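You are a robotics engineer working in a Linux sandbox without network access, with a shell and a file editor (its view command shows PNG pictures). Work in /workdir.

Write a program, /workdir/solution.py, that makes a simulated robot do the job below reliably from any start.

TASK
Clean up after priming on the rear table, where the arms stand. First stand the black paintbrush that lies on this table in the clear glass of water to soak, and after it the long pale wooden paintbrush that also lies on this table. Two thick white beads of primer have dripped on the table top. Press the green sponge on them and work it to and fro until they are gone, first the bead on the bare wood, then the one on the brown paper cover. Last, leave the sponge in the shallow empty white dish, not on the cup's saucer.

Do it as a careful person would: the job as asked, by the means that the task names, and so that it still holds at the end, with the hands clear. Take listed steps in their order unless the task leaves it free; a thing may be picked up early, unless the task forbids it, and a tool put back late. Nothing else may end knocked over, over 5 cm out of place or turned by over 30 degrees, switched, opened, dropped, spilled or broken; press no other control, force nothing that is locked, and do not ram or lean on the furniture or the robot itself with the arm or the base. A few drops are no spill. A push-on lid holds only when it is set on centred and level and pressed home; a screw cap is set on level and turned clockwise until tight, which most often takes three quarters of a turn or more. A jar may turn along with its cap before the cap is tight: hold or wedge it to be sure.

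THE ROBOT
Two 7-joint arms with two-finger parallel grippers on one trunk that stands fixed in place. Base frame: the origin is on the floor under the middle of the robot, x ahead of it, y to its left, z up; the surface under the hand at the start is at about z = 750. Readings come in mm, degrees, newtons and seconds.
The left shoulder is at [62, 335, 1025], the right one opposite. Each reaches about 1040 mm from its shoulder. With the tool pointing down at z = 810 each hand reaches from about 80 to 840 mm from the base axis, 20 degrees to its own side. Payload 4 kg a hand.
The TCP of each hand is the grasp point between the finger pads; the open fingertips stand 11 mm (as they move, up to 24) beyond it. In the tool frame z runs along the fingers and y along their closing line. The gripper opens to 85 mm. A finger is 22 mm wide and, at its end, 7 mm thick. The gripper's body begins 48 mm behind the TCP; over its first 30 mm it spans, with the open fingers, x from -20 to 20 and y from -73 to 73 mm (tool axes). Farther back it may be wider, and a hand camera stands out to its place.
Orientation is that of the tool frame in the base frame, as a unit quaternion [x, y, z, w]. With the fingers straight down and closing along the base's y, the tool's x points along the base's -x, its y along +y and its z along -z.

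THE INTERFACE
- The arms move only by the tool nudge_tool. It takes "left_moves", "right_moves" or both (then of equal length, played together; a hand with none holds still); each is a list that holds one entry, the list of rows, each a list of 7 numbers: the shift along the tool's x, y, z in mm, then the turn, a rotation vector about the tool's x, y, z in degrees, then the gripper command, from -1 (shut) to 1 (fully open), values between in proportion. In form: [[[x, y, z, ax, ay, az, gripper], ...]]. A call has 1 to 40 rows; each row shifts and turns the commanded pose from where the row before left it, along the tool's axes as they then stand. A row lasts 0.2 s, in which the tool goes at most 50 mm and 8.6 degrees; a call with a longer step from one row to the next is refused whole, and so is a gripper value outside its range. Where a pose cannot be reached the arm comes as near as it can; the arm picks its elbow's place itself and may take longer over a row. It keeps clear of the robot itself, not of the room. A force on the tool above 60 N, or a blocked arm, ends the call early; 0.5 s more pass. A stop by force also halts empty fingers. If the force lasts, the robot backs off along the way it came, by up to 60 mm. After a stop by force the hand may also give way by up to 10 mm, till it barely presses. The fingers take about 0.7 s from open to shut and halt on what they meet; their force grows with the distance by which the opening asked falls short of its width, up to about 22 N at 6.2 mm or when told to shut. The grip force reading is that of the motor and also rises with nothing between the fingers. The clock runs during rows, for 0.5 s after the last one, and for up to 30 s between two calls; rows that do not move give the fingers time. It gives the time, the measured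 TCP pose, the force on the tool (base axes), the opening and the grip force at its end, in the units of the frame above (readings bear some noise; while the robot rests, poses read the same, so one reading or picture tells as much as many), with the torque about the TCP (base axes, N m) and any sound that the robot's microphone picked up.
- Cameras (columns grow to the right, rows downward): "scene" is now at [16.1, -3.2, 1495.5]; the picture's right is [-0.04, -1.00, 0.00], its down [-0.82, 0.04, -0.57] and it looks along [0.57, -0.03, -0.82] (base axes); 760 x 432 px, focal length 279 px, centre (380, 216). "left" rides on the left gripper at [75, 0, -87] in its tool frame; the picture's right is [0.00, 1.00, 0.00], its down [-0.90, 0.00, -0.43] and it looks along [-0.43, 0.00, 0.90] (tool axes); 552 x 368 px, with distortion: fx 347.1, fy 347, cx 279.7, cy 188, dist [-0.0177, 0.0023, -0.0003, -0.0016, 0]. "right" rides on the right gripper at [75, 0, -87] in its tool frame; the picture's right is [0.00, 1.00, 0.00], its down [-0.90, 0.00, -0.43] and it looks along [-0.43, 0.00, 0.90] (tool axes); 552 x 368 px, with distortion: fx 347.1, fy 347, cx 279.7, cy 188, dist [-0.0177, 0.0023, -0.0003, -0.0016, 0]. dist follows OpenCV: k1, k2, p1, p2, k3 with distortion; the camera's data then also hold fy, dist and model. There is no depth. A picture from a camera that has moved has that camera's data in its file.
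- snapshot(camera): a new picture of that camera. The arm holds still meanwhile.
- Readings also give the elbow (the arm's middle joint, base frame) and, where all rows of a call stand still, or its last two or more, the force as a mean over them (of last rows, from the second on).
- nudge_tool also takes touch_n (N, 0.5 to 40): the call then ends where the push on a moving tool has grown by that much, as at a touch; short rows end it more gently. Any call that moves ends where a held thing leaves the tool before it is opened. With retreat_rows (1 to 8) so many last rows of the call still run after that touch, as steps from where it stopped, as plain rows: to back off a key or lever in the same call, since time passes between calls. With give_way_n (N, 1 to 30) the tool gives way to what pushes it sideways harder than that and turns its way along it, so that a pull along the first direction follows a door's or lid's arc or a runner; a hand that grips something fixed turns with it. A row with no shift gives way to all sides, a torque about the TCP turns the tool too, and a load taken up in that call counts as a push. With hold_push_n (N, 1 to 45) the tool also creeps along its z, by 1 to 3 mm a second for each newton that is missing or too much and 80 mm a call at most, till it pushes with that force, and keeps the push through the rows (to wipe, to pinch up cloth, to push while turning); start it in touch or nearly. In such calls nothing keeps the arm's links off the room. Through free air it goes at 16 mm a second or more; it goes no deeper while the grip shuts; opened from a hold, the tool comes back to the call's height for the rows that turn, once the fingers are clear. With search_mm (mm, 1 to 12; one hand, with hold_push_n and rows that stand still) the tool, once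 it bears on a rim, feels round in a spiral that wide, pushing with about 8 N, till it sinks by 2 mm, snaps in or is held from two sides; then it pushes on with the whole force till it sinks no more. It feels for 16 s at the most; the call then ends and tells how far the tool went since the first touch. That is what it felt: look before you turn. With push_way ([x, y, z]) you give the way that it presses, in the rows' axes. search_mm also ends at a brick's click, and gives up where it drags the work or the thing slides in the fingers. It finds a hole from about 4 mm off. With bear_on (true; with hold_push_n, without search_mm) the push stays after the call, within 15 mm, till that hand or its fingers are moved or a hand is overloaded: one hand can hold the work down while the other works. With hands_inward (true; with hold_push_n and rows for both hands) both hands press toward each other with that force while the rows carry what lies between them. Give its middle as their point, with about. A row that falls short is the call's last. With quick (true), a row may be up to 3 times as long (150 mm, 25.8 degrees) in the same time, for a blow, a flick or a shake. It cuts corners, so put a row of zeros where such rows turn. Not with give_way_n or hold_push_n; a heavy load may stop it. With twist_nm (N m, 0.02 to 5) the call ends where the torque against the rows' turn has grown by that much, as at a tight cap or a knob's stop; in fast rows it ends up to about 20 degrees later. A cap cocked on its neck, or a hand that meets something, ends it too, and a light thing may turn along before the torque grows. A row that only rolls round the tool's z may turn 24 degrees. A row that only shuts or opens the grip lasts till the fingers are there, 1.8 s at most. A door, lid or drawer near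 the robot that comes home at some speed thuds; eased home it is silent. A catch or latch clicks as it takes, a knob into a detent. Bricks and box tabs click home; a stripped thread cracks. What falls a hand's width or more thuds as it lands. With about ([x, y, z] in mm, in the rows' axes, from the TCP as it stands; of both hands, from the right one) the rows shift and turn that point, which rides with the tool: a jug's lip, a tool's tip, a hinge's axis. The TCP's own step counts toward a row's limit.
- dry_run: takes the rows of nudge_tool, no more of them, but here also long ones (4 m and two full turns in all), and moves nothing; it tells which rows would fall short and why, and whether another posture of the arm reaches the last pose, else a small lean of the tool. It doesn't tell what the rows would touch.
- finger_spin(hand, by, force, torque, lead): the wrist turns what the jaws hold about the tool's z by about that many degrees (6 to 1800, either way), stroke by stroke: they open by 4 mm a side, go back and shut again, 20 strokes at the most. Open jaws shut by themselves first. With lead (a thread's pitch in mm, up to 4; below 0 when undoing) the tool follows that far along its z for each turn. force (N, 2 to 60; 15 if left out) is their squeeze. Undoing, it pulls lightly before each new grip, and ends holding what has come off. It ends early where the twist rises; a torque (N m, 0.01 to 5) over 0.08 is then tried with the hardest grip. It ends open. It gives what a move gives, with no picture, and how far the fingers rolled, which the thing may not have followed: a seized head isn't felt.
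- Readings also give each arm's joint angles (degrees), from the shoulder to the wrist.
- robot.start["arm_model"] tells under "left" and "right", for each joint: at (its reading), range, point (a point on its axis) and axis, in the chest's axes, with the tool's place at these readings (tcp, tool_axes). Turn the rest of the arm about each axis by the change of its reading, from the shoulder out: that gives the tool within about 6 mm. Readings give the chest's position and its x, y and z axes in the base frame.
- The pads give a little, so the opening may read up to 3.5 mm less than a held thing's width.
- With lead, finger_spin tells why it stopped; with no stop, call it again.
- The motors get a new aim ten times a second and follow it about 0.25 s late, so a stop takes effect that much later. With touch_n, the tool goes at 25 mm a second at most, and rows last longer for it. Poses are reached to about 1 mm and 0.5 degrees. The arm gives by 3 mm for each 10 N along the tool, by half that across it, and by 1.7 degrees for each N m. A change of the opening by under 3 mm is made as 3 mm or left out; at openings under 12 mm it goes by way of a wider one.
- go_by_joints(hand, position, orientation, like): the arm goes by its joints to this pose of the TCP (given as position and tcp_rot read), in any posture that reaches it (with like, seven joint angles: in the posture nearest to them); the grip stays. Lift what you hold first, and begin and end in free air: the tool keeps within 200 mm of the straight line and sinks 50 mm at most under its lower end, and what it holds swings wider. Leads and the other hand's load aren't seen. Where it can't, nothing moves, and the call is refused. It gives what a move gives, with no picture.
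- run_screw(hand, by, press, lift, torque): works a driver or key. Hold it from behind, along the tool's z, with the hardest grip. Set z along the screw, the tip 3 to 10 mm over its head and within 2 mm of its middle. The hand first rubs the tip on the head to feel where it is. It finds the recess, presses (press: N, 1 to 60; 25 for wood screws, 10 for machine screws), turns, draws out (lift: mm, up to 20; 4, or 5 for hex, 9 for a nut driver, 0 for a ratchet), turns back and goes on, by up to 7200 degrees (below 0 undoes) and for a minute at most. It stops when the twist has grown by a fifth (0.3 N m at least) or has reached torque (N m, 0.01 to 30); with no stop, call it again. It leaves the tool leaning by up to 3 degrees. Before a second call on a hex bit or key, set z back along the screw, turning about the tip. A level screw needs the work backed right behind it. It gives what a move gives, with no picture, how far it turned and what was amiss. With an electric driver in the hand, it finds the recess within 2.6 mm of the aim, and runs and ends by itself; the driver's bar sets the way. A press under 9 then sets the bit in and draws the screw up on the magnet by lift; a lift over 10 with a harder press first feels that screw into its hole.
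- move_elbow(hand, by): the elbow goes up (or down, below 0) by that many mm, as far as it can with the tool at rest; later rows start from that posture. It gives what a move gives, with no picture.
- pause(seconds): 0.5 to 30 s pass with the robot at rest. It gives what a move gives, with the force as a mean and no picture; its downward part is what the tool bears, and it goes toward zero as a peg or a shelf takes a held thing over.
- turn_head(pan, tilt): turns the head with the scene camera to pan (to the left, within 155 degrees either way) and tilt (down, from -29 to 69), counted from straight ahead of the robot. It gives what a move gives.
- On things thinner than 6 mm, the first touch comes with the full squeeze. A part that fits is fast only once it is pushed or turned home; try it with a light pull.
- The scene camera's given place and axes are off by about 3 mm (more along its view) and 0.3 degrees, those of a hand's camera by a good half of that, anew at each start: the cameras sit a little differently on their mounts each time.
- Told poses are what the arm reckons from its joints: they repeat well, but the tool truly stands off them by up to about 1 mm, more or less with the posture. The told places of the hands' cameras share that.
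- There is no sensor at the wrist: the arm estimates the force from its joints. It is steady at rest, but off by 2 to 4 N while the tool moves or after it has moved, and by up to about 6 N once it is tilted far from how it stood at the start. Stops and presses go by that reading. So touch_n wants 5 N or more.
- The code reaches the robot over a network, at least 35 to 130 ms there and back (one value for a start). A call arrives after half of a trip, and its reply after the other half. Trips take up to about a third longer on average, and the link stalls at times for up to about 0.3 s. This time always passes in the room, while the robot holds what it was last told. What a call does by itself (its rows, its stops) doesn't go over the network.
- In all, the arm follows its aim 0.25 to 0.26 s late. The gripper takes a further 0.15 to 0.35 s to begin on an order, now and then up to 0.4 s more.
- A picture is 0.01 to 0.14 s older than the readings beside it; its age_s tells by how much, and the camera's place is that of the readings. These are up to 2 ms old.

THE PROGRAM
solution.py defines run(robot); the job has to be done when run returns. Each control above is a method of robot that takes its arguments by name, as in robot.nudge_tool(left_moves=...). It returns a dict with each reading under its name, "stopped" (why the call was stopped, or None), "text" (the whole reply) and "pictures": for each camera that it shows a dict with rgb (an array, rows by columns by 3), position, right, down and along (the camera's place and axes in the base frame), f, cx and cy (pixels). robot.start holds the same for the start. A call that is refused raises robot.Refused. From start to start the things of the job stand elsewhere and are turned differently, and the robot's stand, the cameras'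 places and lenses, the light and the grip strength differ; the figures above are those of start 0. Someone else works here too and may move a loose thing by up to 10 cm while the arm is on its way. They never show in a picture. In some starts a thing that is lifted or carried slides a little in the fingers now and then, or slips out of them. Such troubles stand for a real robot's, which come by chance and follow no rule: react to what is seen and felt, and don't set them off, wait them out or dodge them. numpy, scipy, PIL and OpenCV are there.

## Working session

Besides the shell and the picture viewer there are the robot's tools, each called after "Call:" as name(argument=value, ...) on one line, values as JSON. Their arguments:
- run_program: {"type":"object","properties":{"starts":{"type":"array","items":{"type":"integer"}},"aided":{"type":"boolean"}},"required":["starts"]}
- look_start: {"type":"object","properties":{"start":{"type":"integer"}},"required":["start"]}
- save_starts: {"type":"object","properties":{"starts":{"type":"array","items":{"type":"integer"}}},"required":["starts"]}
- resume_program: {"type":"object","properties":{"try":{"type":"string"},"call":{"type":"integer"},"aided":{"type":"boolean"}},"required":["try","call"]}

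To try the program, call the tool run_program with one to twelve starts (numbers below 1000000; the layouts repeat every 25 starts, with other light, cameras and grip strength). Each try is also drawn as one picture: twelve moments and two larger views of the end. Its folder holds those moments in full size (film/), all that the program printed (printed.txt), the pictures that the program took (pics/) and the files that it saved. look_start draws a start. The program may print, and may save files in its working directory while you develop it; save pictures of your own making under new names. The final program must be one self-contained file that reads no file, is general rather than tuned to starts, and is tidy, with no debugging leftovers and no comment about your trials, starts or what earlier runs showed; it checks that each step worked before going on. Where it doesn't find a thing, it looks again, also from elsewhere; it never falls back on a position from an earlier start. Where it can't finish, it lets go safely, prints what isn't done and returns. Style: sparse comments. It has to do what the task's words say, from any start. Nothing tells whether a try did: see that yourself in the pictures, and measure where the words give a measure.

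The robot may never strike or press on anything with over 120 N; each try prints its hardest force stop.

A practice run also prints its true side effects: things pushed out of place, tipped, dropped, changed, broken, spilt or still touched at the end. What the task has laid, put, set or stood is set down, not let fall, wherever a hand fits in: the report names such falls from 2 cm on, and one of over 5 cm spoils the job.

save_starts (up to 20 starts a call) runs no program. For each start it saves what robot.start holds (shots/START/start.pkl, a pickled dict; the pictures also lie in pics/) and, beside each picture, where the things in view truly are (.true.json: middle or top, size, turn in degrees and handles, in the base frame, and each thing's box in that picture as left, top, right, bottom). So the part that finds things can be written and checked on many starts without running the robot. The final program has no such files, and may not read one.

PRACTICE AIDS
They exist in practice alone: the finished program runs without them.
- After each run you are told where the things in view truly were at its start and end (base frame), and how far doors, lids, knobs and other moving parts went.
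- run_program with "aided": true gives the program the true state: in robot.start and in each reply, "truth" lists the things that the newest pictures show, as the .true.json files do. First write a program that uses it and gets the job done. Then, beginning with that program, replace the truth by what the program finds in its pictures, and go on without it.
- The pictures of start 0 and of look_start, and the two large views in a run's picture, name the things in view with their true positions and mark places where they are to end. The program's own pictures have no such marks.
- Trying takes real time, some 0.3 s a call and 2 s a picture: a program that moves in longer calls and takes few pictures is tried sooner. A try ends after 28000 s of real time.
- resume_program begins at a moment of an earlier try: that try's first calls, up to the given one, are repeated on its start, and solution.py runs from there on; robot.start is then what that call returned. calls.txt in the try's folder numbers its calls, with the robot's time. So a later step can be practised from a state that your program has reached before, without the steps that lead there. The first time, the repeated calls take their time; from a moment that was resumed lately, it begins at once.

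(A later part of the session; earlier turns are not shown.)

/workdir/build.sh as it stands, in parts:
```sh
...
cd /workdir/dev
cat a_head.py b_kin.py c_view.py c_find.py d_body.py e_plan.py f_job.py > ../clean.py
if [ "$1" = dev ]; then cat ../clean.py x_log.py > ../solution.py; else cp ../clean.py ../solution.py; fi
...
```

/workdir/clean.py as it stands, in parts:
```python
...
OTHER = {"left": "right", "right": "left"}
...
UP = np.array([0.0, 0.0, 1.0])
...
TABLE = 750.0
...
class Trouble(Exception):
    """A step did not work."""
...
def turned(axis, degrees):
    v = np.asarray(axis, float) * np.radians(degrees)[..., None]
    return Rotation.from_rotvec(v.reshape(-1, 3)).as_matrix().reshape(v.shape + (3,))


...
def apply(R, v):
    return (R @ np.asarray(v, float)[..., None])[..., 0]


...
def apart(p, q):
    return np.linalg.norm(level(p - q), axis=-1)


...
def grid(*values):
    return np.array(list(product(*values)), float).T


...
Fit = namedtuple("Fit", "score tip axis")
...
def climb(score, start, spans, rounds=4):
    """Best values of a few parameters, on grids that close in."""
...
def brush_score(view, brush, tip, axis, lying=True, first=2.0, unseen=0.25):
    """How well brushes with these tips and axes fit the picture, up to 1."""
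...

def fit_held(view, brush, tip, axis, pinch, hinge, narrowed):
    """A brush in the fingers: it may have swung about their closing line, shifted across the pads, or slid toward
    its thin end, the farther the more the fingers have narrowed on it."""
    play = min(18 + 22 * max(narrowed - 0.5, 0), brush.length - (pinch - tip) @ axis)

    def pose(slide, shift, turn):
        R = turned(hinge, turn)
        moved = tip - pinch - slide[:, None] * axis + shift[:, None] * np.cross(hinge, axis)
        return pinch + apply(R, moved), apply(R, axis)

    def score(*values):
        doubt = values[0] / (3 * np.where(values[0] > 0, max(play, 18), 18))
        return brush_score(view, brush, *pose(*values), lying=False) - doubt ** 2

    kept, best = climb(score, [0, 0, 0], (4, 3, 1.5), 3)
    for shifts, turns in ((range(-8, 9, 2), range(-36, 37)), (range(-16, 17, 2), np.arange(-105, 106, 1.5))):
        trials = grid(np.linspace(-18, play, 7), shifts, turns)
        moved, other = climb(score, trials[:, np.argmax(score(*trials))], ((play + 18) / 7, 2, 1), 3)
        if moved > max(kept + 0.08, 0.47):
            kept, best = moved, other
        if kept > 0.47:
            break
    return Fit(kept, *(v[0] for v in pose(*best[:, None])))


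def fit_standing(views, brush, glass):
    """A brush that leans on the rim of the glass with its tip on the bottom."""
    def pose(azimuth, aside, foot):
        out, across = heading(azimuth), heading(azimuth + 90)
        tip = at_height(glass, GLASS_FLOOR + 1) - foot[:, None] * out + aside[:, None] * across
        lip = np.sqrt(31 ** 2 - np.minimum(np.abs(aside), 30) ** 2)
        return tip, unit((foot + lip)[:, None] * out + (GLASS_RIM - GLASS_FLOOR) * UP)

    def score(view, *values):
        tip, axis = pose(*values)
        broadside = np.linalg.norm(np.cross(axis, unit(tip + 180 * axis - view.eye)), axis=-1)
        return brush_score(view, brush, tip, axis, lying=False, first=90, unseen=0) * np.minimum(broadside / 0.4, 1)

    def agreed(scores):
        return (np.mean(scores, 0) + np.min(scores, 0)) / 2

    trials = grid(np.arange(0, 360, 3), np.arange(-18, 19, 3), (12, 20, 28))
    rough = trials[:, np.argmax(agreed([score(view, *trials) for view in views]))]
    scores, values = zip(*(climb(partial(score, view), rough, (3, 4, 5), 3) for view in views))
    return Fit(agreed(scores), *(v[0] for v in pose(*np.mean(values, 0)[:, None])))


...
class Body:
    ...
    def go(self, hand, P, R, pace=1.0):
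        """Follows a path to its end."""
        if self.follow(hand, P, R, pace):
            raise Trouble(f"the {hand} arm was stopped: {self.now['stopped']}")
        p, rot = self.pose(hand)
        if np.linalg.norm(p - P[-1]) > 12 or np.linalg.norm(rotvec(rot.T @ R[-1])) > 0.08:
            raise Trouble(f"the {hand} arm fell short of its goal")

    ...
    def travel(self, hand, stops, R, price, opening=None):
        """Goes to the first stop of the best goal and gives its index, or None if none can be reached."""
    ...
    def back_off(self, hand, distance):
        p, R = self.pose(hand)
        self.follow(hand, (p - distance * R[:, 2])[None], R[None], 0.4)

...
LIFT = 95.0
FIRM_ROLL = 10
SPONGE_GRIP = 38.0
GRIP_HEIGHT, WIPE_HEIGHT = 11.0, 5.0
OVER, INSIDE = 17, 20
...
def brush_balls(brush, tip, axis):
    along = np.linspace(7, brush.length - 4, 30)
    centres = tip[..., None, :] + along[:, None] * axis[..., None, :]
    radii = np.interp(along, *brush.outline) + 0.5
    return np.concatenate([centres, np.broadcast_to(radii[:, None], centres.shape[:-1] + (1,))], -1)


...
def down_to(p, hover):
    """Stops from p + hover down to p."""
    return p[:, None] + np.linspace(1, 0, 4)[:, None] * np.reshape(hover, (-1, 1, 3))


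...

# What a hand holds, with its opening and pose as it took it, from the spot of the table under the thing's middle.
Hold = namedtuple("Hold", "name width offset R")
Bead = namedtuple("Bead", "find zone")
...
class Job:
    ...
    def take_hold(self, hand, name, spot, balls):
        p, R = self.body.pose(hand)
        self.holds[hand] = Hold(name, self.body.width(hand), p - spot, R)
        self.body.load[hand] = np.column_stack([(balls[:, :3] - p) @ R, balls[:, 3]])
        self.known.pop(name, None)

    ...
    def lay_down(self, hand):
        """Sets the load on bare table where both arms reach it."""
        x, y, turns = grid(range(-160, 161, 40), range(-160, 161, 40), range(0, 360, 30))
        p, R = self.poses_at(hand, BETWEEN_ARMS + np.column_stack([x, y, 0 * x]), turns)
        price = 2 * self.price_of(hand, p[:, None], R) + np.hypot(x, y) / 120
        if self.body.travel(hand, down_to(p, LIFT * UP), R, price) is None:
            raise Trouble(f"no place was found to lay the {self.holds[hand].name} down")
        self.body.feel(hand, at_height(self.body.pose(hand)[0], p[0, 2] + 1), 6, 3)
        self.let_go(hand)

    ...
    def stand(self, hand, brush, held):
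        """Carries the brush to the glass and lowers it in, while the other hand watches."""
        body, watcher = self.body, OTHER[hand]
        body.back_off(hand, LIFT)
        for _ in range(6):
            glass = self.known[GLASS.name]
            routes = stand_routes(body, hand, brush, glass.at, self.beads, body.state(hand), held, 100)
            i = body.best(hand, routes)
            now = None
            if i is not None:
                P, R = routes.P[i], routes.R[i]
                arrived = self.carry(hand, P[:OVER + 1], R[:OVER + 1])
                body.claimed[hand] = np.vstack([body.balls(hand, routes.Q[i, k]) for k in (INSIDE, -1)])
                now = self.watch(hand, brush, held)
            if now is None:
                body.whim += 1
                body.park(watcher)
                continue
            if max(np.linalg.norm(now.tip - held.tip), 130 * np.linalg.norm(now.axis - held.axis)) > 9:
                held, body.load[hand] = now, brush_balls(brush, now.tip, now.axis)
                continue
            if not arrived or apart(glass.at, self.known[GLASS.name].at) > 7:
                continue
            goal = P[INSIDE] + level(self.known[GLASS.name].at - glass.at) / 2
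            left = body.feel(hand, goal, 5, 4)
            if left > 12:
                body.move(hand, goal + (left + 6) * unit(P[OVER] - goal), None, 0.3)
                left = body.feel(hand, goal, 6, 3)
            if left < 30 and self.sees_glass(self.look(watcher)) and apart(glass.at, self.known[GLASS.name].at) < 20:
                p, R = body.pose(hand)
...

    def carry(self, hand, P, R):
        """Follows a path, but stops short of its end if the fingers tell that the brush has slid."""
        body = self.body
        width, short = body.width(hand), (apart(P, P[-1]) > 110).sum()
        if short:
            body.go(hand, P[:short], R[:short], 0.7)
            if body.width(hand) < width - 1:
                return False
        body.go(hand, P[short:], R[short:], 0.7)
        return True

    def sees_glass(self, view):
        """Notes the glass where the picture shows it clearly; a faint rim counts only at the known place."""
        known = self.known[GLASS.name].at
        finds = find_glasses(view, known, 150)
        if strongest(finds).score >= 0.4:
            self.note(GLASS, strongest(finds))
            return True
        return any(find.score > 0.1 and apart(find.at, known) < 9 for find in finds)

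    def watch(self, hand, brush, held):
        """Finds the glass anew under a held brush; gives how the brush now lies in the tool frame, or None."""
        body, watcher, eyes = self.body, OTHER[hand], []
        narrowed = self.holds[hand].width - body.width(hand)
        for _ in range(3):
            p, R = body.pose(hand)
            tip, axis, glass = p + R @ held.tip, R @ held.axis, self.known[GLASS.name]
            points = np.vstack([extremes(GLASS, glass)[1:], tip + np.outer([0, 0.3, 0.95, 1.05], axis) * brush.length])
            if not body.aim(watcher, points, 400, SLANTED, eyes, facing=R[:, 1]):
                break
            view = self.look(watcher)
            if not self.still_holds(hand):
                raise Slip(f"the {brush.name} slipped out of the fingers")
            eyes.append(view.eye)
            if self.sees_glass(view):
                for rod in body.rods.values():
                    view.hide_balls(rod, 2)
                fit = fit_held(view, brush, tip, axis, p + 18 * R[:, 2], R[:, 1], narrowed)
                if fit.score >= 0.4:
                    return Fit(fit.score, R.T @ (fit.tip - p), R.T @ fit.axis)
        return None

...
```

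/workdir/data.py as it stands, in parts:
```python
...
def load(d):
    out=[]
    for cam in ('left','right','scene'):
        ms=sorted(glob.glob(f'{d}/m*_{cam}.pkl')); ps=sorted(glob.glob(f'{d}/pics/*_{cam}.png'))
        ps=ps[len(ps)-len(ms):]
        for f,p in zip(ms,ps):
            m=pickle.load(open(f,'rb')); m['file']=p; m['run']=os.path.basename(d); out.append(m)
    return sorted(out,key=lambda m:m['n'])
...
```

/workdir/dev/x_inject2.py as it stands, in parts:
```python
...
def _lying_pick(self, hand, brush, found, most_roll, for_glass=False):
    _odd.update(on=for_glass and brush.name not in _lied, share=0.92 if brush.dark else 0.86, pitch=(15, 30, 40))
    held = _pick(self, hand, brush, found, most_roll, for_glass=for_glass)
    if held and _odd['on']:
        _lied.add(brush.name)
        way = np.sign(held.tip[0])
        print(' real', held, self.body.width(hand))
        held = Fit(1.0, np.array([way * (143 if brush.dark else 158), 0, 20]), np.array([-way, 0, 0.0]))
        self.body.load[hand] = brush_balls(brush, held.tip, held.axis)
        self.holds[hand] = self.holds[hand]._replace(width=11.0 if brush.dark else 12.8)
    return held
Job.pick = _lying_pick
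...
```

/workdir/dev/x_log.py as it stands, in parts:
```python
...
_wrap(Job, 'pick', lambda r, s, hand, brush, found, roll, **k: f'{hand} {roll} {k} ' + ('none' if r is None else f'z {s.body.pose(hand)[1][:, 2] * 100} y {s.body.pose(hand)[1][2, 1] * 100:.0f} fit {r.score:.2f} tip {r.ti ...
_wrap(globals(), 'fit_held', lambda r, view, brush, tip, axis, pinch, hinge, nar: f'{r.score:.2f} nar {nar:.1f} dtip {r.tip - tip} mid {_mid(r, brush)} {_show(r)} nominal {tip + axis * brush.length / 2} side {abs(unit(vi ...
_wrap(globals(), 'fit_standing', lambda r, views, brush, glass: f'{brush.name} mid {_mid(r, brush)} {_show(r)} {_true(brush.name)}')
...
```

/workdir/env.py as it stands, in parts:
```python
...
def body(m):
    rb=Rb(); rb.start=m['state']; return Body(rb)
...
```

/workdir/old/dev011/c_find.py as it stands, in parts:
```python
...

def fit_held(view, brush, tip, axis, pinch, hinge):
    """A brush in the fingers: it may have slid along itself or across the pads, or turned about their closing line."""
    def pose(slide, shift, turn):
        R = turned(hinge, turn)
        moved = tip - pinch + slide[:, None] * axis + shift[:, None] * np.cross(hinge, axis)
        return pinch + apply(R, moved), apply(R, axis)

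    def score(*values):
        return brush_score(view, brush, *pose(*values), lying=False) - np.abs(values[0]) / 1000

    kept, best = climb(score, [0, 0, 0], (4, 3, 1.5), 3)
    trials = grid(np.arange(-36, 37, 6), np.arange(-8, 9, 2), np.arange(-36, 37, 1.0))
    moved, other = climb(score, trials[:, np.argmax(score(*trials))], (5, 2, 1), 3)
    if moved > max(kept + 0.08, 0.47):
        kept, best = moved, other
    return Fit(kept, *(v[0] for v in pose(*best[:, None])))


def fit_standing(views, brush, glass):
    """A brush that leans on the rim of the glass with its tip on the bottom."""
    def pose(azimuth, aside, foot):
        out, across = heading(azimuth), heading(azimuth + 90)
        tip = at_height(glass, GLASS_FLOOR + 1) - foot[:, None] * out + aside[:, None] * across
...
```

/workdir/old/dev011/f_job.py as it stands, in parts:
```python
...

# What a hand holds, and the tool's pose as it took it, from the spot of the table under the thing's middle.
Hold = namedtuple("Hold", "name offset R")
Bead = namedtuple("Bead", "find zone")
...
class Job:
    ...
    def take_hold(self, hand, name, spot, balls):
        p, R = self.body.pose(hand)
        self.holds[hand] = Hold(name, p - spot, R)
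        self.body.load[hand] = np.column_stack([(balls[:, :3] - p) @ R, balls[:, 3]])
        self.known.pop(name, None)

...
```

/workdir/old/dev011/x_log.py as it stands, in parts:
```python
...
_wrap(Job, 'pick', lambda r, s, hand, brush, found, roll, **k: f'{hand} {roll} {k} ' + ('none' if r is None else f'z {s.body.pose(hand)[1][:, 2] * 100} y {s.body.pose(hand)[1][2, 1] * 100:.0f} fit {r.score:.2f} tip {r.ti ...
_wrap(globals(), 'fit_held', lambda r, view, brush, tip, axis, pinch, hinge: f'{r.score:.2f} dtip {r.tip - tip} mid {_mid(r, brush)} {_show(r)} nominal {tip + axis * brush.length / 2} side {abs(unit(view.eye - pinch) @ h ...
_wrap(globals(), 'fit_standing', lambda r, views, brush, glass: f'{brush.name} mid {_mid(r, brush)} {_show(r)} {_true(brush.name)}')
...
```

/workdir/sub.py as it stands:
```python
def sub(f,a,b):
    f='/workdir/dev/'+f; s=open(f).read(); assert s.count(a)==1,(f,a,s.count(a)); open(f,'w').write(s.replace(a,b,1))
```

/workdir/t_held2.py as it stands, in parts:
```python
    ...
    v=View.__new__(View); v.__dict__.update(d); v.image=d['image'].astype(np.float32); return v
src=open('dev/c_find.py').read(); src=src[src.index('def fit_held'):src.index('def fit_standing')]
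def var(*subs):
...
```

```bash
cd /workdir && for d in runs/024*; do echo == $d; grep -E "real|fit_held|feel \[stand|Trouble|MOVED|fit_standing" $d/log.txt | cut -c1-250; done
```

```text
== runs/024_start0
 real Fit(score=np.float64(0.6786191613322848), tip=array([154.7,  -2.2, 156.2]), axis=array([-0.8,  0. , -0.6])) 7.9
#43 t=87 fit_held 0.87 nar 3.1 dtip [-50.1 106.1 -66. ] mid [469.4 362.3 911.6] (0.87 [480.9 395.8 809. ] 71/71) nominal [481.1 317.8 967.2] side 0.54 w [7.9] true [471.0, 363.0, 902.0] 71.0 [796.0, 1008.0]
#49 t=101 fit_held 0.90 nar 3.1 dtip [-7.   3.4 -3.4] mid [579.5 242.6 960.9] (0.90 [538.6 283.2 868.9] 135/58) nominal [585.3 239.4 964.9] side 0.85 w [7.9] true [581.0, 245.0, 960.0] 133.0 [863.0, 1056.0]
#50 t=108 feel [stand] left 6.8 F [-0.8, -0.8, -1.4] touch
#63 t=130 fit_standing black brush mid [565.4 265.6 845.9] (0.96 [515.9 309.7 760. ] 138/52) true [569.0, 265.0, 850.0] 137.0 [759.0, 941.0]
 real Fit(score=np.float64(0.6755709320409191), tip=array([225.8,   1.3,  82.3]), axis=array([-1. , -0. , -0.3])) 10.6
Trouble: what was held slipped out of the fingers
#97 t=194 fit_standing black brush mid [565.4 265.9 846.6] (0.96 [515.8 308.6 760. ] 139/53) true [569.0, 265.0, 850.0] 137.0 [759.0, 941.0]
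#97 t=194 fit_standing pale brush mid [557.1 241.5 878.6] (0.16 [557.4 308.1 760. ] 90/61) true [456.0, 259.0, 756.0] -85.0 [748.0, 764.0]
#118 t=237 fit_held 0.75 nar 0.0 dtip [-0.4 -5.3  2.8] mid [492.2 331.1 998.3] (0.75 [519.8 277.2 876.5] -63/64) nominal [492.4 331.7 997.4] side 0.54 w [9.9] true [492.0, 331.0, 998.0] -63.0 [870.0, 1126.0]
#119 t=243 feel [stand] left 1.8 F [-0.1, 1.9, 0.8] 
#133 t=265 fit_standing black brush mid [568.  265.2 849.5] (0.95 [523.3 307.1 760. ] 137/56) true [569.0, 265.0, 850.0] 137.0 [759.0, 941.0]
#133 t=265 fit_standing pale brush mid [512.3 328.9 873.5] (0.58 [544.8 261.5 760. ] -64/57) true [514.0, 329.0, 874.0] -65.0 [759.0, 989.0]
#139 t=269 fit_standing black brush mid [566.5 267.2 847.2] (0.96 [518.9 310.9 760. ] 137/53) true [569.0, 265.0, 850.0] 137.0 [759.0, 941.0]
#139 t=269 fit_standing pale brush mid [512.8 330.3 880.9] (0.55 [536.  272.4 760. ] -68/63) true [514.0, 329.0, 874.0] -65.0 [759.0, 989.0]
== runs/024_start1
 real Fit(score=np.float64(0.6886780934291892), tip=array([192.5,   0.1,  73.5]), axis=array([-1. , -0. , -0.3])) 8.4
  #37 MOVED brush water glass [579.0, 230.0, 796.0] -> [535.0, 210.0, 796.0] 173.0 143.0 carry stand:black
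#40 t=82 fit_held 0.81 nar 3.4 dtip [ -8.7  -8.7 -66.3] mid [588.4 177.9 908.5] (0.81 [573.5 212.9 806.9] 113/69) nominal [596.4 166.  965.3] side 0.83 w [7.6] true [591.0, 173.0, 905.0] 109.0 [799.0, 1010.0]
#46 t=97 fit_held 0.79 nar 3.4 dtip [ 1.5  5.5 -4. ] mid [555.8 281.8 964.3] (0.79 [541.8 230.1 869.9] -105/60) nominal [555.4 280.2 965.9] side 0.61 w [7.6] true [557.0, 285.0, 961.0] -105.0 [864.0, 1059.0]
#47 t=103 feel [stand] left 0.7 F [1.1, 0.6, 1.7] 
#60 t=127 fit_standing black brush mid [549.8 240.5 848.1] (0.95 [527.6 181.3 760. ] -111/54) true [550.0, 241.0, 850.0] -110.0 [759.0, 940.0]
Trouble: what was held slipped out of the fingers
#88 t=173 fit_standing black brush mid [550.2 241.8 853.7] (0.87 [531.8 190.2 760. ] -110/60) true [550.0, 241.0, 850.0] -110.0 [759.0, 940.0]
#88 t=173 fit_standing pale brush mid [550.3 255.4 881.2] (0.11 [522.2 200.5 760. ] -117/63) true [645.0, -364.0, 756.0] -179.0 [748.0, 764.0]
  #99 MOVED bristle paintbrush [645.0, -364.0, 756.0] -> [578.0, -438.0, 756.0] -179.0 -177.0 pick:pale bring_nearer:pale
Trouble: the fingers missed the pale brush: they read 0.0 mm
#115 t=219 fit_standing black brush mid [549.8 239.  848.4] (0.94 [527.9 180.1 760. ] -110/55) true [550.0, 241.0, 850.0] -110.0 [759.0, 940.0]
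#115 t=219 fit_standing pale brush mid [501.5 171.7 879. ] (0.12 [526.3 232.8 760. ] 68/61) true [578.0, -438.0, 756.0] -177.0 [748.0, 764.0]
  #138 MOVED plastic wrapping film [560.0, 31.0, 754.0] -> [568.0, 35.0, 754.0] None None let_go lay_down
 real Fit(score=np.float64(0.9005078065026666), tip=array([-226.3,   -0. ,   81.8]), axis=array([ 1. , -0. , -0.3])) 10.4
#165 t=333 fit_held 0.51 nar 2.8 dtip [ 13.6 -30.6 -56.5] mid [522.3 149.5 951.8] (0.51 [531.3 171.3 817.8] 68/80) nominal [518.6 144.7 997.7] side 0.46 w [10.0] true [526.0, 145.0, 922.0] 61.0 [786.0, 1058.0]
#170 t=340 fit_held 0.36 nar 2.8 dtip [ 2.  -5.4 -6. ] mid [514.9 151.7 992.7] (0.36 [516.2 204.8 867.5] 89/67) nominal [514.  153.3 997. ] side 0.49 w [10.0] true [516.0, 156.0, 966.0] 90.0 [837.0, 1096.0]
#174 t=352 fit_held 0.66 nar 2.8 dtip [ 2.5 -6.8 -7. ] mid [515.  151.6 992.3] (0.66 [516.8 203.4 866.6] 88/68) nominal [514.1 153.2 997. ] side 0.88 w [10.0] true [516.0, 156.0, 966.0] 90.0 [837.0, 1096.0]
#179 t=357 fit_held 0.70 nar 2.8 dtip [0.  2.3 1.1] mid [522.7 155.3 997.8] (0.70 [522.6 214.1 875.1] 90/64) nominal [522.7 154.8 997.5] side 0.77 w [10.0] true [522.0, 161.0, 971.0] 92.0 [845.0, 1097.0]
#180 t=363 feel [stand] left 25.6 F [0.6, -0.1, 3.9] touch
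#182 t=366 feel [stand] left 25.6 F [2.5, -1.3, 5.1] touch
#196 t=396 fit_standing black brush mid [549.5 242.3 857.2] (0.93 [531.4 197.6 760. ] -112/64) true [550.0, 241.0, 850.0] -110.0 [759.0, 940.0]
#196 t=396 fit_standing pale brush mid [523.7 157.7 876.9] (0.53 [527.1 227.2 760. ] 87/59) true [525.0, 160.0, 874.0] 87.0 [759.0, 990.0]
#202 t=401 fit_standing black brush mid [548.3 238.4 850.1] (0.92 [525.8 182.2 760. ] -112/56) true [550.0, 241.0, 850.0] -110.0 [759.0, 940.0]
#202 t=401 fit_standing pale brush mid [523.3 156.4 876.5] (0.65 [526.  226.5 760. ] 88/59) true [525.0, 160.0, 874.0] 87.0 [759.0, 990.0]
== runs/024_start3
 real Fit(score=np.float64(0.6664909397562345), tip=array([154. ,  -1.1, 155.7]), axis=array([-0.8,  0. , -0.6])) 8.4
#43 t=84 fit_held 0.84 nar 2.6 dtip [-74.1  81.9 -70.4] mid [354.5 379.6 910.4] (0.84 [354.  400.6 803.9] 91/79) nominal [377.8 347.4 966.1] side 0.49 w [8.4] true [356.0, 380.0, 901.0] 92.0 [792.0, 1009.0]
#49 t=98 fit_held 0.88 nar 2.6 dtip [-8.4  2.   3. ] mid [475.1 269.4 968.6] (0.88 [433.1 310.  877.1] 136/57) nominal [481.5 267.8 966.6] side 0.74 w [8.4] true [476.0, 271.0, 959.0] 135.0 [861.0, 1056.0]
#54 t=101 fit_held 0.88 nar 2.6 dtip [ 0.8  0.5 -2.8] mid [479.5 268.9 964.1] (0.88 [440.5 309.5 871.4] 134/59) nominal [480.  268.1 966.2] side 0.74 w [8.4] true [481.0, 270.0, 957.0] 133.0 [859.0, 1055.0]
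#55 t=108 feel [stand] left 11.4 F [0.7, 0.0, -1.0] touch
#68 t=128 fit_standing black brush mid [459.1 291.3 847.3] (0.96 [411.7 335.  760. ] 137/54) true [462.0, 292.0, 849.0] 136.0 [759.0, 939.0]
 real Fit(score=np.float64(0.8004845827881925), tip=array([-202.8,   -0.1,  141. ]), axis=array([ 0.9, -0. , -0.5])) 9.9
#94 t=192 fit_held 0.54 nar 2.9 dtip [-23.8  94.5 -37.1] mid [385.4 384.4 970.7] (0.54 [395.3 405.6 836.7] 65/80) nominal [389.3 360.8 996.8] side 0.38 w [9.9] true [392.0, 385.0, 919.0] 54.0 [783.0, 1055.0]
#99 t=197 fit_held 0.62 nar 2.9 dtip [-22.3  42.  -27. ] mid [374.  359.6 980.8] (0.62 [396.4 349.9 847. ] -23/80) nominal [378.7 348.5 997.5] side 0.51 w [9.9] true [383.0, 353.0, 944.0] -23.0 [809.0, 1080.0]
#104 t=202 fit_held 0.59 nar 2.9 dtip [-13.4  53.  -13.6] mid [373.7 365.4 991.8] (0.59 [404.9 360.4 859.6] -9/77) nominal [378.1 348.  996.5] side 0.48 w [9.9] true [383.0, 359.0, 957.0] -14.0 [822.0, 1091.0]
#109 t=206 fit_held 0.48 nar 2.9 dtip [-4.   5.6  1.3] mid [ 376.9  348.4 1000.3] (0.48 [429.4 338.  875.3] -11/67) nominal [378.8 347.  997.6] side 0.67 w [9.9] true [392.0, 345.0, 963.0] -9.0 [833.0, 1093.0]
#110 t=211 feel [stand] left 38.5 F [-1.0, 1.4, 0.6] touch
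#112 t=214 feel [stand] left 38.3 F [0.1, -0.1, -0.1] touch
#118 t=220 fit_held 0.45 nar 2.9 dtip [ 1.1  4.3 -3.4] mid [388.3 360.4 995.7] (0.45 [437.6 337.  871.1] -25/66) nominal [387.3 360.7 998.2] side 0.42 w [9.9] true [400.0, 355.0, 964.0] -24.0 [834.0, 1093.0]
#119 t=226 feel [stand] left 37.9 F [-0.8, 1.1, 0.8] touch
#121 t=229 feel [stand] left 37.7 F [-1.8, 1.8, 0.0] touch
#127 t=236 fit_held 0.52 nar 2.9 dtip [-2.5  3.3  1.1] mid [ 378.   347.1 1000.5] (0.52 [430.7 336.1 875.7] -12/67) nominal [378.5 347.8 998.1] side 0.66 w [9.9] true [392.0, 343.0, 964.0] -13.0 [835.0, 1093.0]
#128 t=241 feel [stand] left 36.4 F [0.5, 1.0, -0.6] touch
#130 t=244 feel [stand] left 35.1 F [-0.2, -0.9, -0.2] touch
Trouble: the pale brush found no way into the glass
Trouble while letting go: no place was found to lay the pale brush down
Trouble while letting go: no place was found to lay the pale brush down
Trouble while letting go: no place was found to lay the pale brush down
#145 t=271 fit_standing black brush mid [459.3 295.9 847. ] (0.95 [413.1 341.4 760. ] 135/53) true [462.0, 292.0, 849.0] 136.0 [759.0, 939.0]
#145 t=271 fit_standing pale brush mid [422.5 366.7 881.3] (0.15 [429.2 305.6 760. ] -84/63) true [573.0, 197.0, 1132.0] -9.0 [1002.0, 1262.0]
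Trouble: the pale brush was not found
Trouble while letting go: no place was found to lay the pale brush down
Trouble while letting go: no place was found to lay the pale brush down
Trouble while letting go: no place was found to lay the pale brush down
#252 t=457 fit_standing black brush mid [453.9 293.5 846.7] (0.95 [411.3 343.  760. ] 131/53) true [458.0, 288.0, 849.0] 131.0 [759.0, 939.0]
#252 t=457 fit_standing pale brush mid [444.  274.9 884.8] (0.21 [453.2 328.  760. ] 80/67) true [177.0, 138.0, 1106.0] 30.0 [970.0, 1242.0]
Trouble: the pale brush was not found
Trouble while letting go: no place was found to lay the pale brush down
Trouble while letting go: no place was found to lay the pale brush down
Trouble while letting go: no place was found to lay the pale brush down
#375 t=669 fit_standing black brush mid [459.8 289.6 847.2] (0.96 [417.9 338.7 760. ] 130/54) true [458.0, 288.0, 849.0] 131.0 [759.0, 939.0]
#375 t=669 fit_standing pale brush mid [400.8 287.1 883.8] (0.12 [436.7 330.5 760. ] 50/66) true [278.0, 245.0, 1007.0] -106.0 [872.0, 1143.0]
Trouble: the pale brush was not found
Trouble while letting go: no place was found to lay the pale brush down
Trouble while letting go: no place was found to lay the pale brush down
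Trouble while letting go: no place was found to lay the pale brush down
#466 t=828 fit_standing black brush mid [460.6 288.9 847.8] (0.99 [418.3 336.5 760. ] 132/54) true [458.0, 288.0, 849.0] 131.0 [759.0, 939.0]
#466 t=828 fit_standing pale brush mid [466.1 272.2 875.1] (0.20 [425.3 332.  760. ] 124/58) true [530.0, 319.0, 1083.0] -2.0 [972.0, 1195.0]
Trouble: the pale brush was not found
Trouble while letting go: no place was found to lay the pale brush down
Trouble while letting go: no place was found to lay the pale brush down
Trouble while letting go: no place was found to lay the pale brush down
#564 t=1005 fit_standing black brush mid [459.6 288.5 847.1] (0.95 [418.3 338.2 760. ] 130/53) true [459.0, 288.0, 849.0] 131.0 [759.0, 939.0]
#564 t=1005 fit_standing pale brush mid [473.7 279.2 879.9] (0.30 [438.2 332.7 760. ] 124/62) true [303.0, 165.0, 966.0] 105.0 [832.0, 1100.0]
Trouble: the pale brush was not found
Trouble while letting go: no place was found to lay the pale brush down
Trouble while letting go: no place was found to lay the pale brush down
Trouble while letting go: no place was found to lay the pale brush down
== runs/024_start5
 real Fit(score=np.float64(0.7257401263341308), tip=array([153.9,  -0.4, 155.2]), axis=array([-0.8, -0. , -0.6])) 8.5
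#41 t=83 fit_held 0.60 nar 2.5 dtip [  0.  103.2 -30.9] mid [426.3 515.5 948.9] (0.60 [440.5 528.6 842.1] 43/80) nominal [425.5 480.8 965.1] side 0.47 w [8.5] true [434.0, 519.0, 899.0] 46.0 [791.0, 1007.0]
#46 t=94 fit_held 0.76 nar 2.5 dtip [-23.1  24.4 -66.3] mid [418.2 476.2 912.4] (0.76 [417.3 447.1 807.9] -92/74) nominal [425.7 478.1 966.3] side 0.74 w [8.5] true [421.0, 477.0, 913.0] -89.0 [806.0, 1021.0]
#51 t=105 fit_held 0.80 nar 2.5 dtip [ 4.9  8.3 -3.6] mid [456.6 483.4 964.1] (0.80 [444.  431.9 869.4] -104/61) nominal [453.9 478.6 965.3] side 0.79 w [8.5] true [457.0, 480.0, 966.0] -101.0 [867.0, 1065.0]
#56 t=109 fit_held 0.79 nar 2.5 dtip [ 1.4  0.8 -6.3] mid [458.7 477.8 962.2] (0.79 [445.7 425.3 868.1] -104/60) nominal [459.  479.7 966.6] side 0.79 w [8.5] true [459.0, 476.0, 968.0] -103.0 [871.0, 1064.0]
#57 t=116 feel [stand] left 0.6 F [-0.9, 0.1, -1.8] 
#70 t=136 fit_standing black brush mid [453.1 448.3 846.2] (0.96 [432.4 385.7 760. ] -108/53) true [452.0, 450.0, 850.0] -107.0 [759.0, 940.0]
 real Fit(score=np.float64(0.7135077257931898), tip=array([-225.9,   -1. ,   81.8]), axis=array([ 1. ,  0. , -0.3])) 10.5
Trouble: what was held slipped out of the fingers
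  #92 MOVED bristle paintbrush [518.0, 570.0, 509.0] -> [570.0, 593.0, 6.0] 94.0 87.0 recover
#104 t=207 fit_standing black brush mid [455.9 447.9 845.2] (0.93 [439.  382.8 760. ] -105/52) true [456.0, 450.0, 851.0] -104.0 [759.0, 942.0]
#104 t=207 fit_standing pale brush mid [423.  463.1 879.7] (0.19 [433.5 399.3 760. ] -81/62) true [570.0, 593.0, 6.0] 87.0 [-7.0, 19.0]
Trouble: the pale brush was not found
#236 t=405 fit_standing black brush mid [456.9 449.2 846.9] (0.96 [440.8 386.3 760. ] -104/53) true [456.0, 450.0, 851.0] -104.0 [759.0, 942.0]
#236 t=405 fit_standing pale brush mid [413.1 456.4 876.6] (0.17 [433.7 389.5 760. ] -73/59) true [570.0, 593.0, 6.0] 87.0 [-7.0, 19.0]
Trouble: the pale brush was not found
#375 t=619 fit_standing black brush mid [457.3 451.  851.3] (0.72 [444.3 393.8 760. ] -103/57) true [456.0, 450.0, 851.0] -104.0 [759.0, 942.0]
#375 t=619 fit_standing pale brush mid [432.9 467.7 875. ] (0.15 [441.5 395.6 760. ] -83/58) true [570.0, 593.0, 6.0] 87.0 [-7.0, 19.0]
Trouble: the pale brush was not found
#509 t=828 fit_standing black brush mid [454.7 450.1 848.2] (0.93 [438.5 388.9 760. ] -105/54) true [456.0, 450.0, 851.0] -104.0 [759.0, 942.0]
#509 t=828 fit_standing pale brush mid [443.9 465.9 880.2] (0.20 [414.9 409.2 760. ] -117/62) true [570.0, 593.0, 6.0] 87.0 [-7.0, 19.0]
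Trouble: the pale brush was not found
#651 t=1048 fit_standing black brush mid [456.2 449.1 848.5] (0.93 [439.9 388.5 760. ] -105/55) true [456.0, 450.0, 851.0] -104.0 [759.0, 942.0]
#651 t=1048 fit_standing pale brush mid [455.6 466.  879.5] (0.14 [446.  401.8 760. ] -99/61) true [570.0, 593.0, 6.0] 87.0 [-7.0, 19.0]
Trouble: the pale brush was not found
== runs/024_start7
 real Fit(score=np.float64(0.6266339970752597), tip=array([154.5,  -0.1, 155.5]), axis=array([-0.8, -0. , -0.6])) 8.3
#39 t=77 fit_held 0.51 nar 2.7 dtip [ -0.3  95.3 -68.4] mid [380.8 484.2 914.2] (0.51 [380.8 490.9 805.9] 90/86) nominal [380.9 453.5 966. ] side 0.38 w [8.3] true [378.0, 491.0, 898.0] 98.0 [790.0, 1006.0]
#44 t=89 fit_held 0.70 nar 2.7 dtip [-3.8  6.7 -9.6] mid [344.4 449.4 958.8] (0.70 [371.1 403.9 863.9] -60/61) nominal [346.1 446.3 966. ] side 0.68 w [8.3] true [347.0, 442.0, 949.0] -61.0 [851.0, 1047.0]
#49 t=92 fit_held 0.69 nar 2.7 dtip [-0.4 -1.4 -6.7] mid [363.5 448.  960. ] (0.69 [376.8 394.1 866.8] -76/59) nominal [362.7 451.2 965.4] side 0.75 w [8.3] true [364.0, 443.0, 956.0] -77.0 [860.0, 1053.0]
#50 t=99 feel [stand] left 9.5 F [-0.2, 0.1, -0.1] touch
#64 t=124 fit_standing black brush mid [369.1 420.9 846.1] (0.88 [388.8 357.8 760. ] -73/53) true [369.0, 421.0, 850.0] -73.0 [759.0, 940.0]
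 real Fit(score=np.float64(0.6588702830662022), tip=array([226.8,  -0.3,  82.2]), axis=array([-1. ,  0. , -0.3])) 9.2
  #86 MOVED brush water glass [381.0, 388.0, 796.0] -> [373.0, 393.0, 796.0] -159.0 -143.0 carry stand:pale
#89 t=182 fit_held 0.16 nar 3.6 dtip [-0.2  0.8 -4.8] mid [379.4 456.5 992.5] (0.16 [395.2 400.6 869.5] -74/65) nominal [379.8 454.7 997.8] side 0.86 w [9.2] true [382.0, 449.0, 920.0] -73.0 [784.0, 1055.0]
#92 t=186 fit_held 0.55 nar 3.6 dtip [ -9.5  35.3 -31.1] mid [379.6 455.4 977.7] (0.55 [385.  433.9 843.5] -76/81) nominal [380.  454.1 997.9] side 0.63 w [9.2] true [382.0, 449.0, 920.0] -73.0 [784.0, 1056.0]
#97 t=191 fit_held 0.41 nar 3.6 dtip [-1.5  5.6 -7.1] mid [374.9 456.8 992.4] (0.41 [388.9 406.5 866.8] -75/67) nominal [375.2 455.8 997.4] side 0.78 w [9.2] true [380.0, 438.0, 942.0] -73.0 [813.0, 1071.0]
#102 t=196 fit_held 0.39 nar 3.6 dtip [-0.5  1.8  1.7] mid [373.9 456.4 999.4] (0.39 [388.1 402.2 875.5] -75/66) nominal [374.1 455.7 997.2] side 0.79 w [9.2] true [381.0, 435.0, 948.0] -74.0 [821.0, 1075.0]
#105 t=199 fit_held 0.62 nar 3.6 dtip [  3.8 -14.5 -33.1] mid [377.9 441.6 964. ] (0.62 [392.5 386.3 840.5] -75/65) nominal [374.2 455.9 997.2] side 0.81 w [9.2] true [381.0, 435.0, 948.0] -74.0 [821.0, 1075.0]
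#110 t=203 fit_held 0.37 nar 3.6 dtip [ 0.2 -0.6 -0.2] mid [357.6 454.5 996.6] (0.37 [386.5 403.6 873.9] -60/64) nominal [357.6 454.3 997.2] side 0.74 w [9.2] true [362.0, 449.0, 981.0] -60.0 [854.0, 1108.0]
#113 t=207 fit_held 0.62 nar 3.6 dtip [ 0.4 -1.3  0.2] mid [357.8 454.7 996.6] (0.62 [386.8 402.8 874.2] -61/64) nominal [357.9 454.2 997.3] side 0.76 w [9.2] true [362.0, 449.0, 981.0] -60.0 [854.0, 1109.0]
#114 t=213 feel [stand] left 18.9 F [-1.0, -0.1, -0.3] touch
#116 t=215 feel [stand] left 19.2 F [-0.2, -2.1, -0.1] touch
#129 t=236 fit_standing black brush mid [352.7 426.  851.8] (0.81 [380.7 375.4 760. ] -61/58) true [354.0, 422.0, 850.0] -59.0 [759.0, 940.0]
#129 t=236 fit_standing pale brush mid [364.2 444.5 877.4] (0.58 [389.  380.6 760. ] -69/60) true [365.0, 444.0, 880.0] -69.0 [760.0, 1000.0]
#135 t=240 fit_standing black brush mid [354.4 423.5 847.5] (0.91 [387.4 368.5 760. ] -59/54) true [354.0, 422.0, 850.0] -59.0 [759.0, 940.0]
#135 t=240 fit_standing pale brush mid [358.3 443.5 878.1] (0.41 [378.6 379.2 760. ] -72/60) true [365.0, 444.0, 880.0] -69.0 [760.0, 1000.0]
== runs/024_start9
 real Fit(score=np.float64(0.6954986878619012), tip=array([-173.5,    0.6,  124.9]), axis=array([ 0.9, -0. , -0.5])) 8.3
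Trouble: what was held slipped out of the fingers
  #41 MOVED flat paintbrush [871.0, 437.0, 87.0] -> [832.0, 92.0, 5.0] 96.0 118.0 recover
#53 t=107 fit_standing black brush mid [642.  250.5 853.1] (0.04 [697.5 255.1 760. ] 5/59) true [832.0, 92.0, 5.0] 118.0 [-6.0, 17.0]
Trouble: the black brush was not found
#175 t=295 fit_standing black brush mid [673.4 299.7 849.7] (0.03 [676.  238.7 760. ] -88/56) true [832.0, 92.0, 5.0] 118.0 [-6.0, 17.0]
Trouble: the black brush was not found
#303 t=482 fit_standing black brush mid [656.7 293.3 849. ] (0.07 [669.6 232.6 760. ] -78/55) true [832.0, 92.0, 5.0] 118.0 [-6.0, 17.0]
Trouble: the black brush was not found
#418 t=656 fit_standing black brush mid [689.3 228.7 856. ] (0.02 [683.2 278.9 760. ] 97/62) true [832.0, 92.0, 5.0] 118.0 [-6.0, 17.0]
Trouble: the black brush was not found
#540 t=841 fit_standing black brush mid [668.1 299.1 852. ] (0.05 [684.6 244.  760. ] -73/58) true [832.0, 92.0, 5.0] 118.0 [-6.0, 17.0]
Trouble: the black brush was not found
```

```bash
cd /workdir && python - <<'E'
from sub import sub
s=open('dev/c_find.py').read()
a=s.index('def fit_held'); b=s.index('def fit_standing')
s=s[:a]+'''def fit_held(view, brush, tip, axis, pinch, hinge):
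    """A brush in the fingers: it may have slid along itself or across the pads, or swung about their closing line."""
    def pose(slide, shift, turn):
        R = turned(hinge, turn)
        moved = tip - pinch + slide[:, None] * axis + shift[:, None] * np.cross(hinge, axis)
        return pinch + apply(R, moved), apply(R, axis)

    def score(*values):
        return brush_score(view, brush, *pose(*values), lying=False) - (values[0] / 55) ** 2

    kept, best = climb(score, [0, 0, 0], (4, 3, 1.5), 3)
    for shifts, turns in ((range(-8, 9, 2), range(-36, 37)), (range(-16, 17, 2), np.arange(-105, 106, 1.5))):
        trials = grid(range(-18, 19, 6), shifts, turns)
        moved, other = climb(score, trials[:, np.argmax(score(*trials))], (5, 2, 1), 3)
        if moved > max(kept + 0.08, 0.47):
            kept, best = moved, other
        if kept > 0.47:
            break
    return Fit(kept, *(v[0] for v in pose(*best[:, None])))


'''+s[b:]
open('dev/c_find.py','w').write(s)
sub('f_job.py','''# What a hand holds, with its opening and pose as it took it, from the spot of the table under the thing's middle.
Hold = namedtuple("Hold", "name width offset R")''','''# What a hand holds, and the tool's pose as it took it, from the spot of the table under the thing's middle.
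Hold = namedtuple("Hold", "name offset R")''')
sub('f_job.py','Hold(name, self.body.width(hand), p - spot, R)','Hold(name, p - spot, R)')
sub('f_job.py','p + 18 * R[:, 2], R[:, 1], narrowed)','p + R @ PINCH, R[:, 1])')
sub('f_job.py','''        narrowed = self.holds[hand].width - body.width(hand)
''','')
sub('f_job.py','''                arrived = self.carry(hand, P[:OVER + 1], R[:OVER + 1])
''','''                slid = self.carry(hand, P[:OVER + 1], R[:OVER + 1], width)
                if slid:
                    # Fingers that have narrowed so much are near the thin end of the handle.
                    width, held = body.width(hand), held._replace(tip=PINCH - 0.89 * brush.length * held.axis)
                    body.load[hand] = brush_balls(brush, held.tip, held.axis)
''')
sub('f_job.py','if not arrived or apart(','if slid or apart(')
sub('f_job.py','''        body, watcher = self.body, OTHER[hand]
        body.back_off(hand, LIFT)
        for _ in range(6):''','''        body, watcher, width = self.body, OTHER[hand], self.body.width(hand)
        body.back_off(hand, LIFT)
        for _ in range(7):''')
s=open('dev/f_job.py').read()
a=s.index('    def carry('); b=s.index('    def sees_glass')
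s=s[:a]+'''    def carry(self, hand, P, R, width):
        """Follows a path; tells whether the fingers have narrowed from width, and if so stops short of its end."""
        short = (apart(P, P[-1]) > 110).sum()
        for part in (slice(short), slice(short, None)):
            if len(P[part]):
                self.body.go(hand, P[part], R[part], 0.7)
            if self.body.width(hand) < width - 2:
                return True
        return False

'''+s[b:]
open('dev/f_job.py','w').write(s)
sub('f_job.py','''        if self.body.travel(hand, down_to(p, LIFT * UP), R, price) is None:
            raise Trouble(f"no place''','''        sag = max(TABLE - p[0, 2] - (self.body.load[hand][:, :3] @ R[0, 2]).min(), 0)
        if self.body.travel(hand, down_to(p, (LIFT + sag) * UP), R, price) is None:
            raise Trouble(f"no place''')
sub('e_plan.py','FIRM_ROLL = 10\n','PINCH = np.array([0.0, 0.0, 18.0])\nFIRM_ROLL = 10\n')
s=open('dev/x_log.py').read()
s=s.replace("pinch, hinge, nar: f'{r.score:.2f} nar {nar:.1f} dtip","pinch, hinge: f'{r.score:.2f} dtip")
open('dev/x_log.py','w').write(s)
s=open('dev/x_inject2.py').read()
s=s.replace("        self.holds[hand] = self.holds[hand]._replace(width=11.0 if brush.dark else 12.8)\n","        self.body.now = dict(self.body.now, **{hand + '_opening': 11.0 if brush.dark else 12.8})\n")
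open('dev/x_inject2.py','w').write(s)
E
./build.sh dev; cat dev/x_inject2.py >> solution.py; awk 'length>120' clean.py; grep -n -A48 "def stand(self" clean.py; grep -h -B1 "Trouble: what was held" runs/00[5-9]*/log.txt runs/01[0-4]*/log.txt | cut -c1-170
```

```text
1602 ../solution.py
1232:    def stand(self, hand, brush, held):
1233-        """Carries the brush to the glass and lowers it in, while the other hand watches."""
1234-        body, watcher, width = self.body, OTHER[hand], self.body.width(hand)
1235-        body.back_off(hand, LIFT)
1236-        for _ in range(7):
1237-            glass = self.known[GLASS.name]
1238-            routes = stand_routes(body, hand, brush, glass.at, self.beads, body.state(hand), held, 100)
1239-            i = body.best(hand, routes)
1240-            now = None
1241-            if i is not None:
1242-                P, R = routes.P[i], routes.R[i]
1243-                slid = self.carry(hand, P[:OVER + 1], R[:OVER + 1], width)
1244-                if slid:
1245-                    # Fingers that have narrowed so much are near the thin end of the handle.
1246-                    width, held = body.width(hand), held._replace(tip=PINCH - 0.89 * brush.length * held.axis)
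1247-                    body.load[hand] = brush_balls(brush, held.tip, held.axis)
1248-                body.claimed[hand] = np.vstack([body.balls(hand, routes.Q[i, k]) for k in (INSIDE, -1)])
1249-                now = self.watch(hand, brush, held)
1250-            if now is None:
1251-                body.whim += 1
1252-                body.park(watcher)
1253-                continue
1254-            if max(np.linalg.norm(now.tip - held.tip), 130 * np.linalg.norm(now.axis - held.axis)) > 9:
1255-                held, body.load[hand] = now, brush_balls(brush, now.tip, now.axis)
1256-                continue
1257-            if slid or apart(glass.at, self.known[GLASS.name].at) > 7:
1258-                continue
1259-            goal = P[INSIDE] + level(self.known[GLASS.name].at - glass.at) / 2
1260-            left = body.feel(hand, goal, 5, 4)
1261-            if left > 12:
1262-                body.move(hand, goal + (left + 6) * unit(P[OVER] - goal), None, 0.3)
1263-                left = body.feel(hand, goal, 6, 3)
1264-            if left < 30 and self.sees_glass(self.look(watcher)) and apart(glass.at, self.known[GLASS.name].at) < 20:
1265-                p, R = body.pose(hand)
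1266-                body.rods[brush.name] = brush_balls(brush, p + R @ held.tip, R @ held.axis)
1267-                self.let_go(hand, 65, 45)
1268-                for one in (watcher, hand):
1269-                    body.park(one)
1270-                return
1271-            body.move(hand, P[OVER], None, 0.4)
1272-            body.whim += 1
1273-        del self.known[GLASS.name]
1274-        raise Trouble(f"the {brush.name} found no way into the glass")
1275-
1276-    def carry(self, hand, P, R, width):
1277-        """Follows a path; tells whether the fingers have narrowed from width, and if so stops short of its end."""
1278-        short = (apart(P, P[-1]) > 110).sum()
1279-        for part in (slice(short), slice(short, None)):
1280-            if len(P[part]):
  #30 stopped [stand:black soak:black]: stopped in row 6 (left hand): the held thing left the tool; the commanded pose is now the measured one
Trouble: what was held slipped out of the fingers
--
  #32 stopped [stand:black soak:black]: stopped in row 8 (right hand): the held thing left the tool; the commanded pose is now the measured one
Trouble: what was held slipped out of the fingers
--
  #46 stopped [stand:black soak:black]: stopped in row 5 (left hand): the held thing left the tool; the commanded pose is now the measured one
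Trouble: what was held slipped out of the fingers
```

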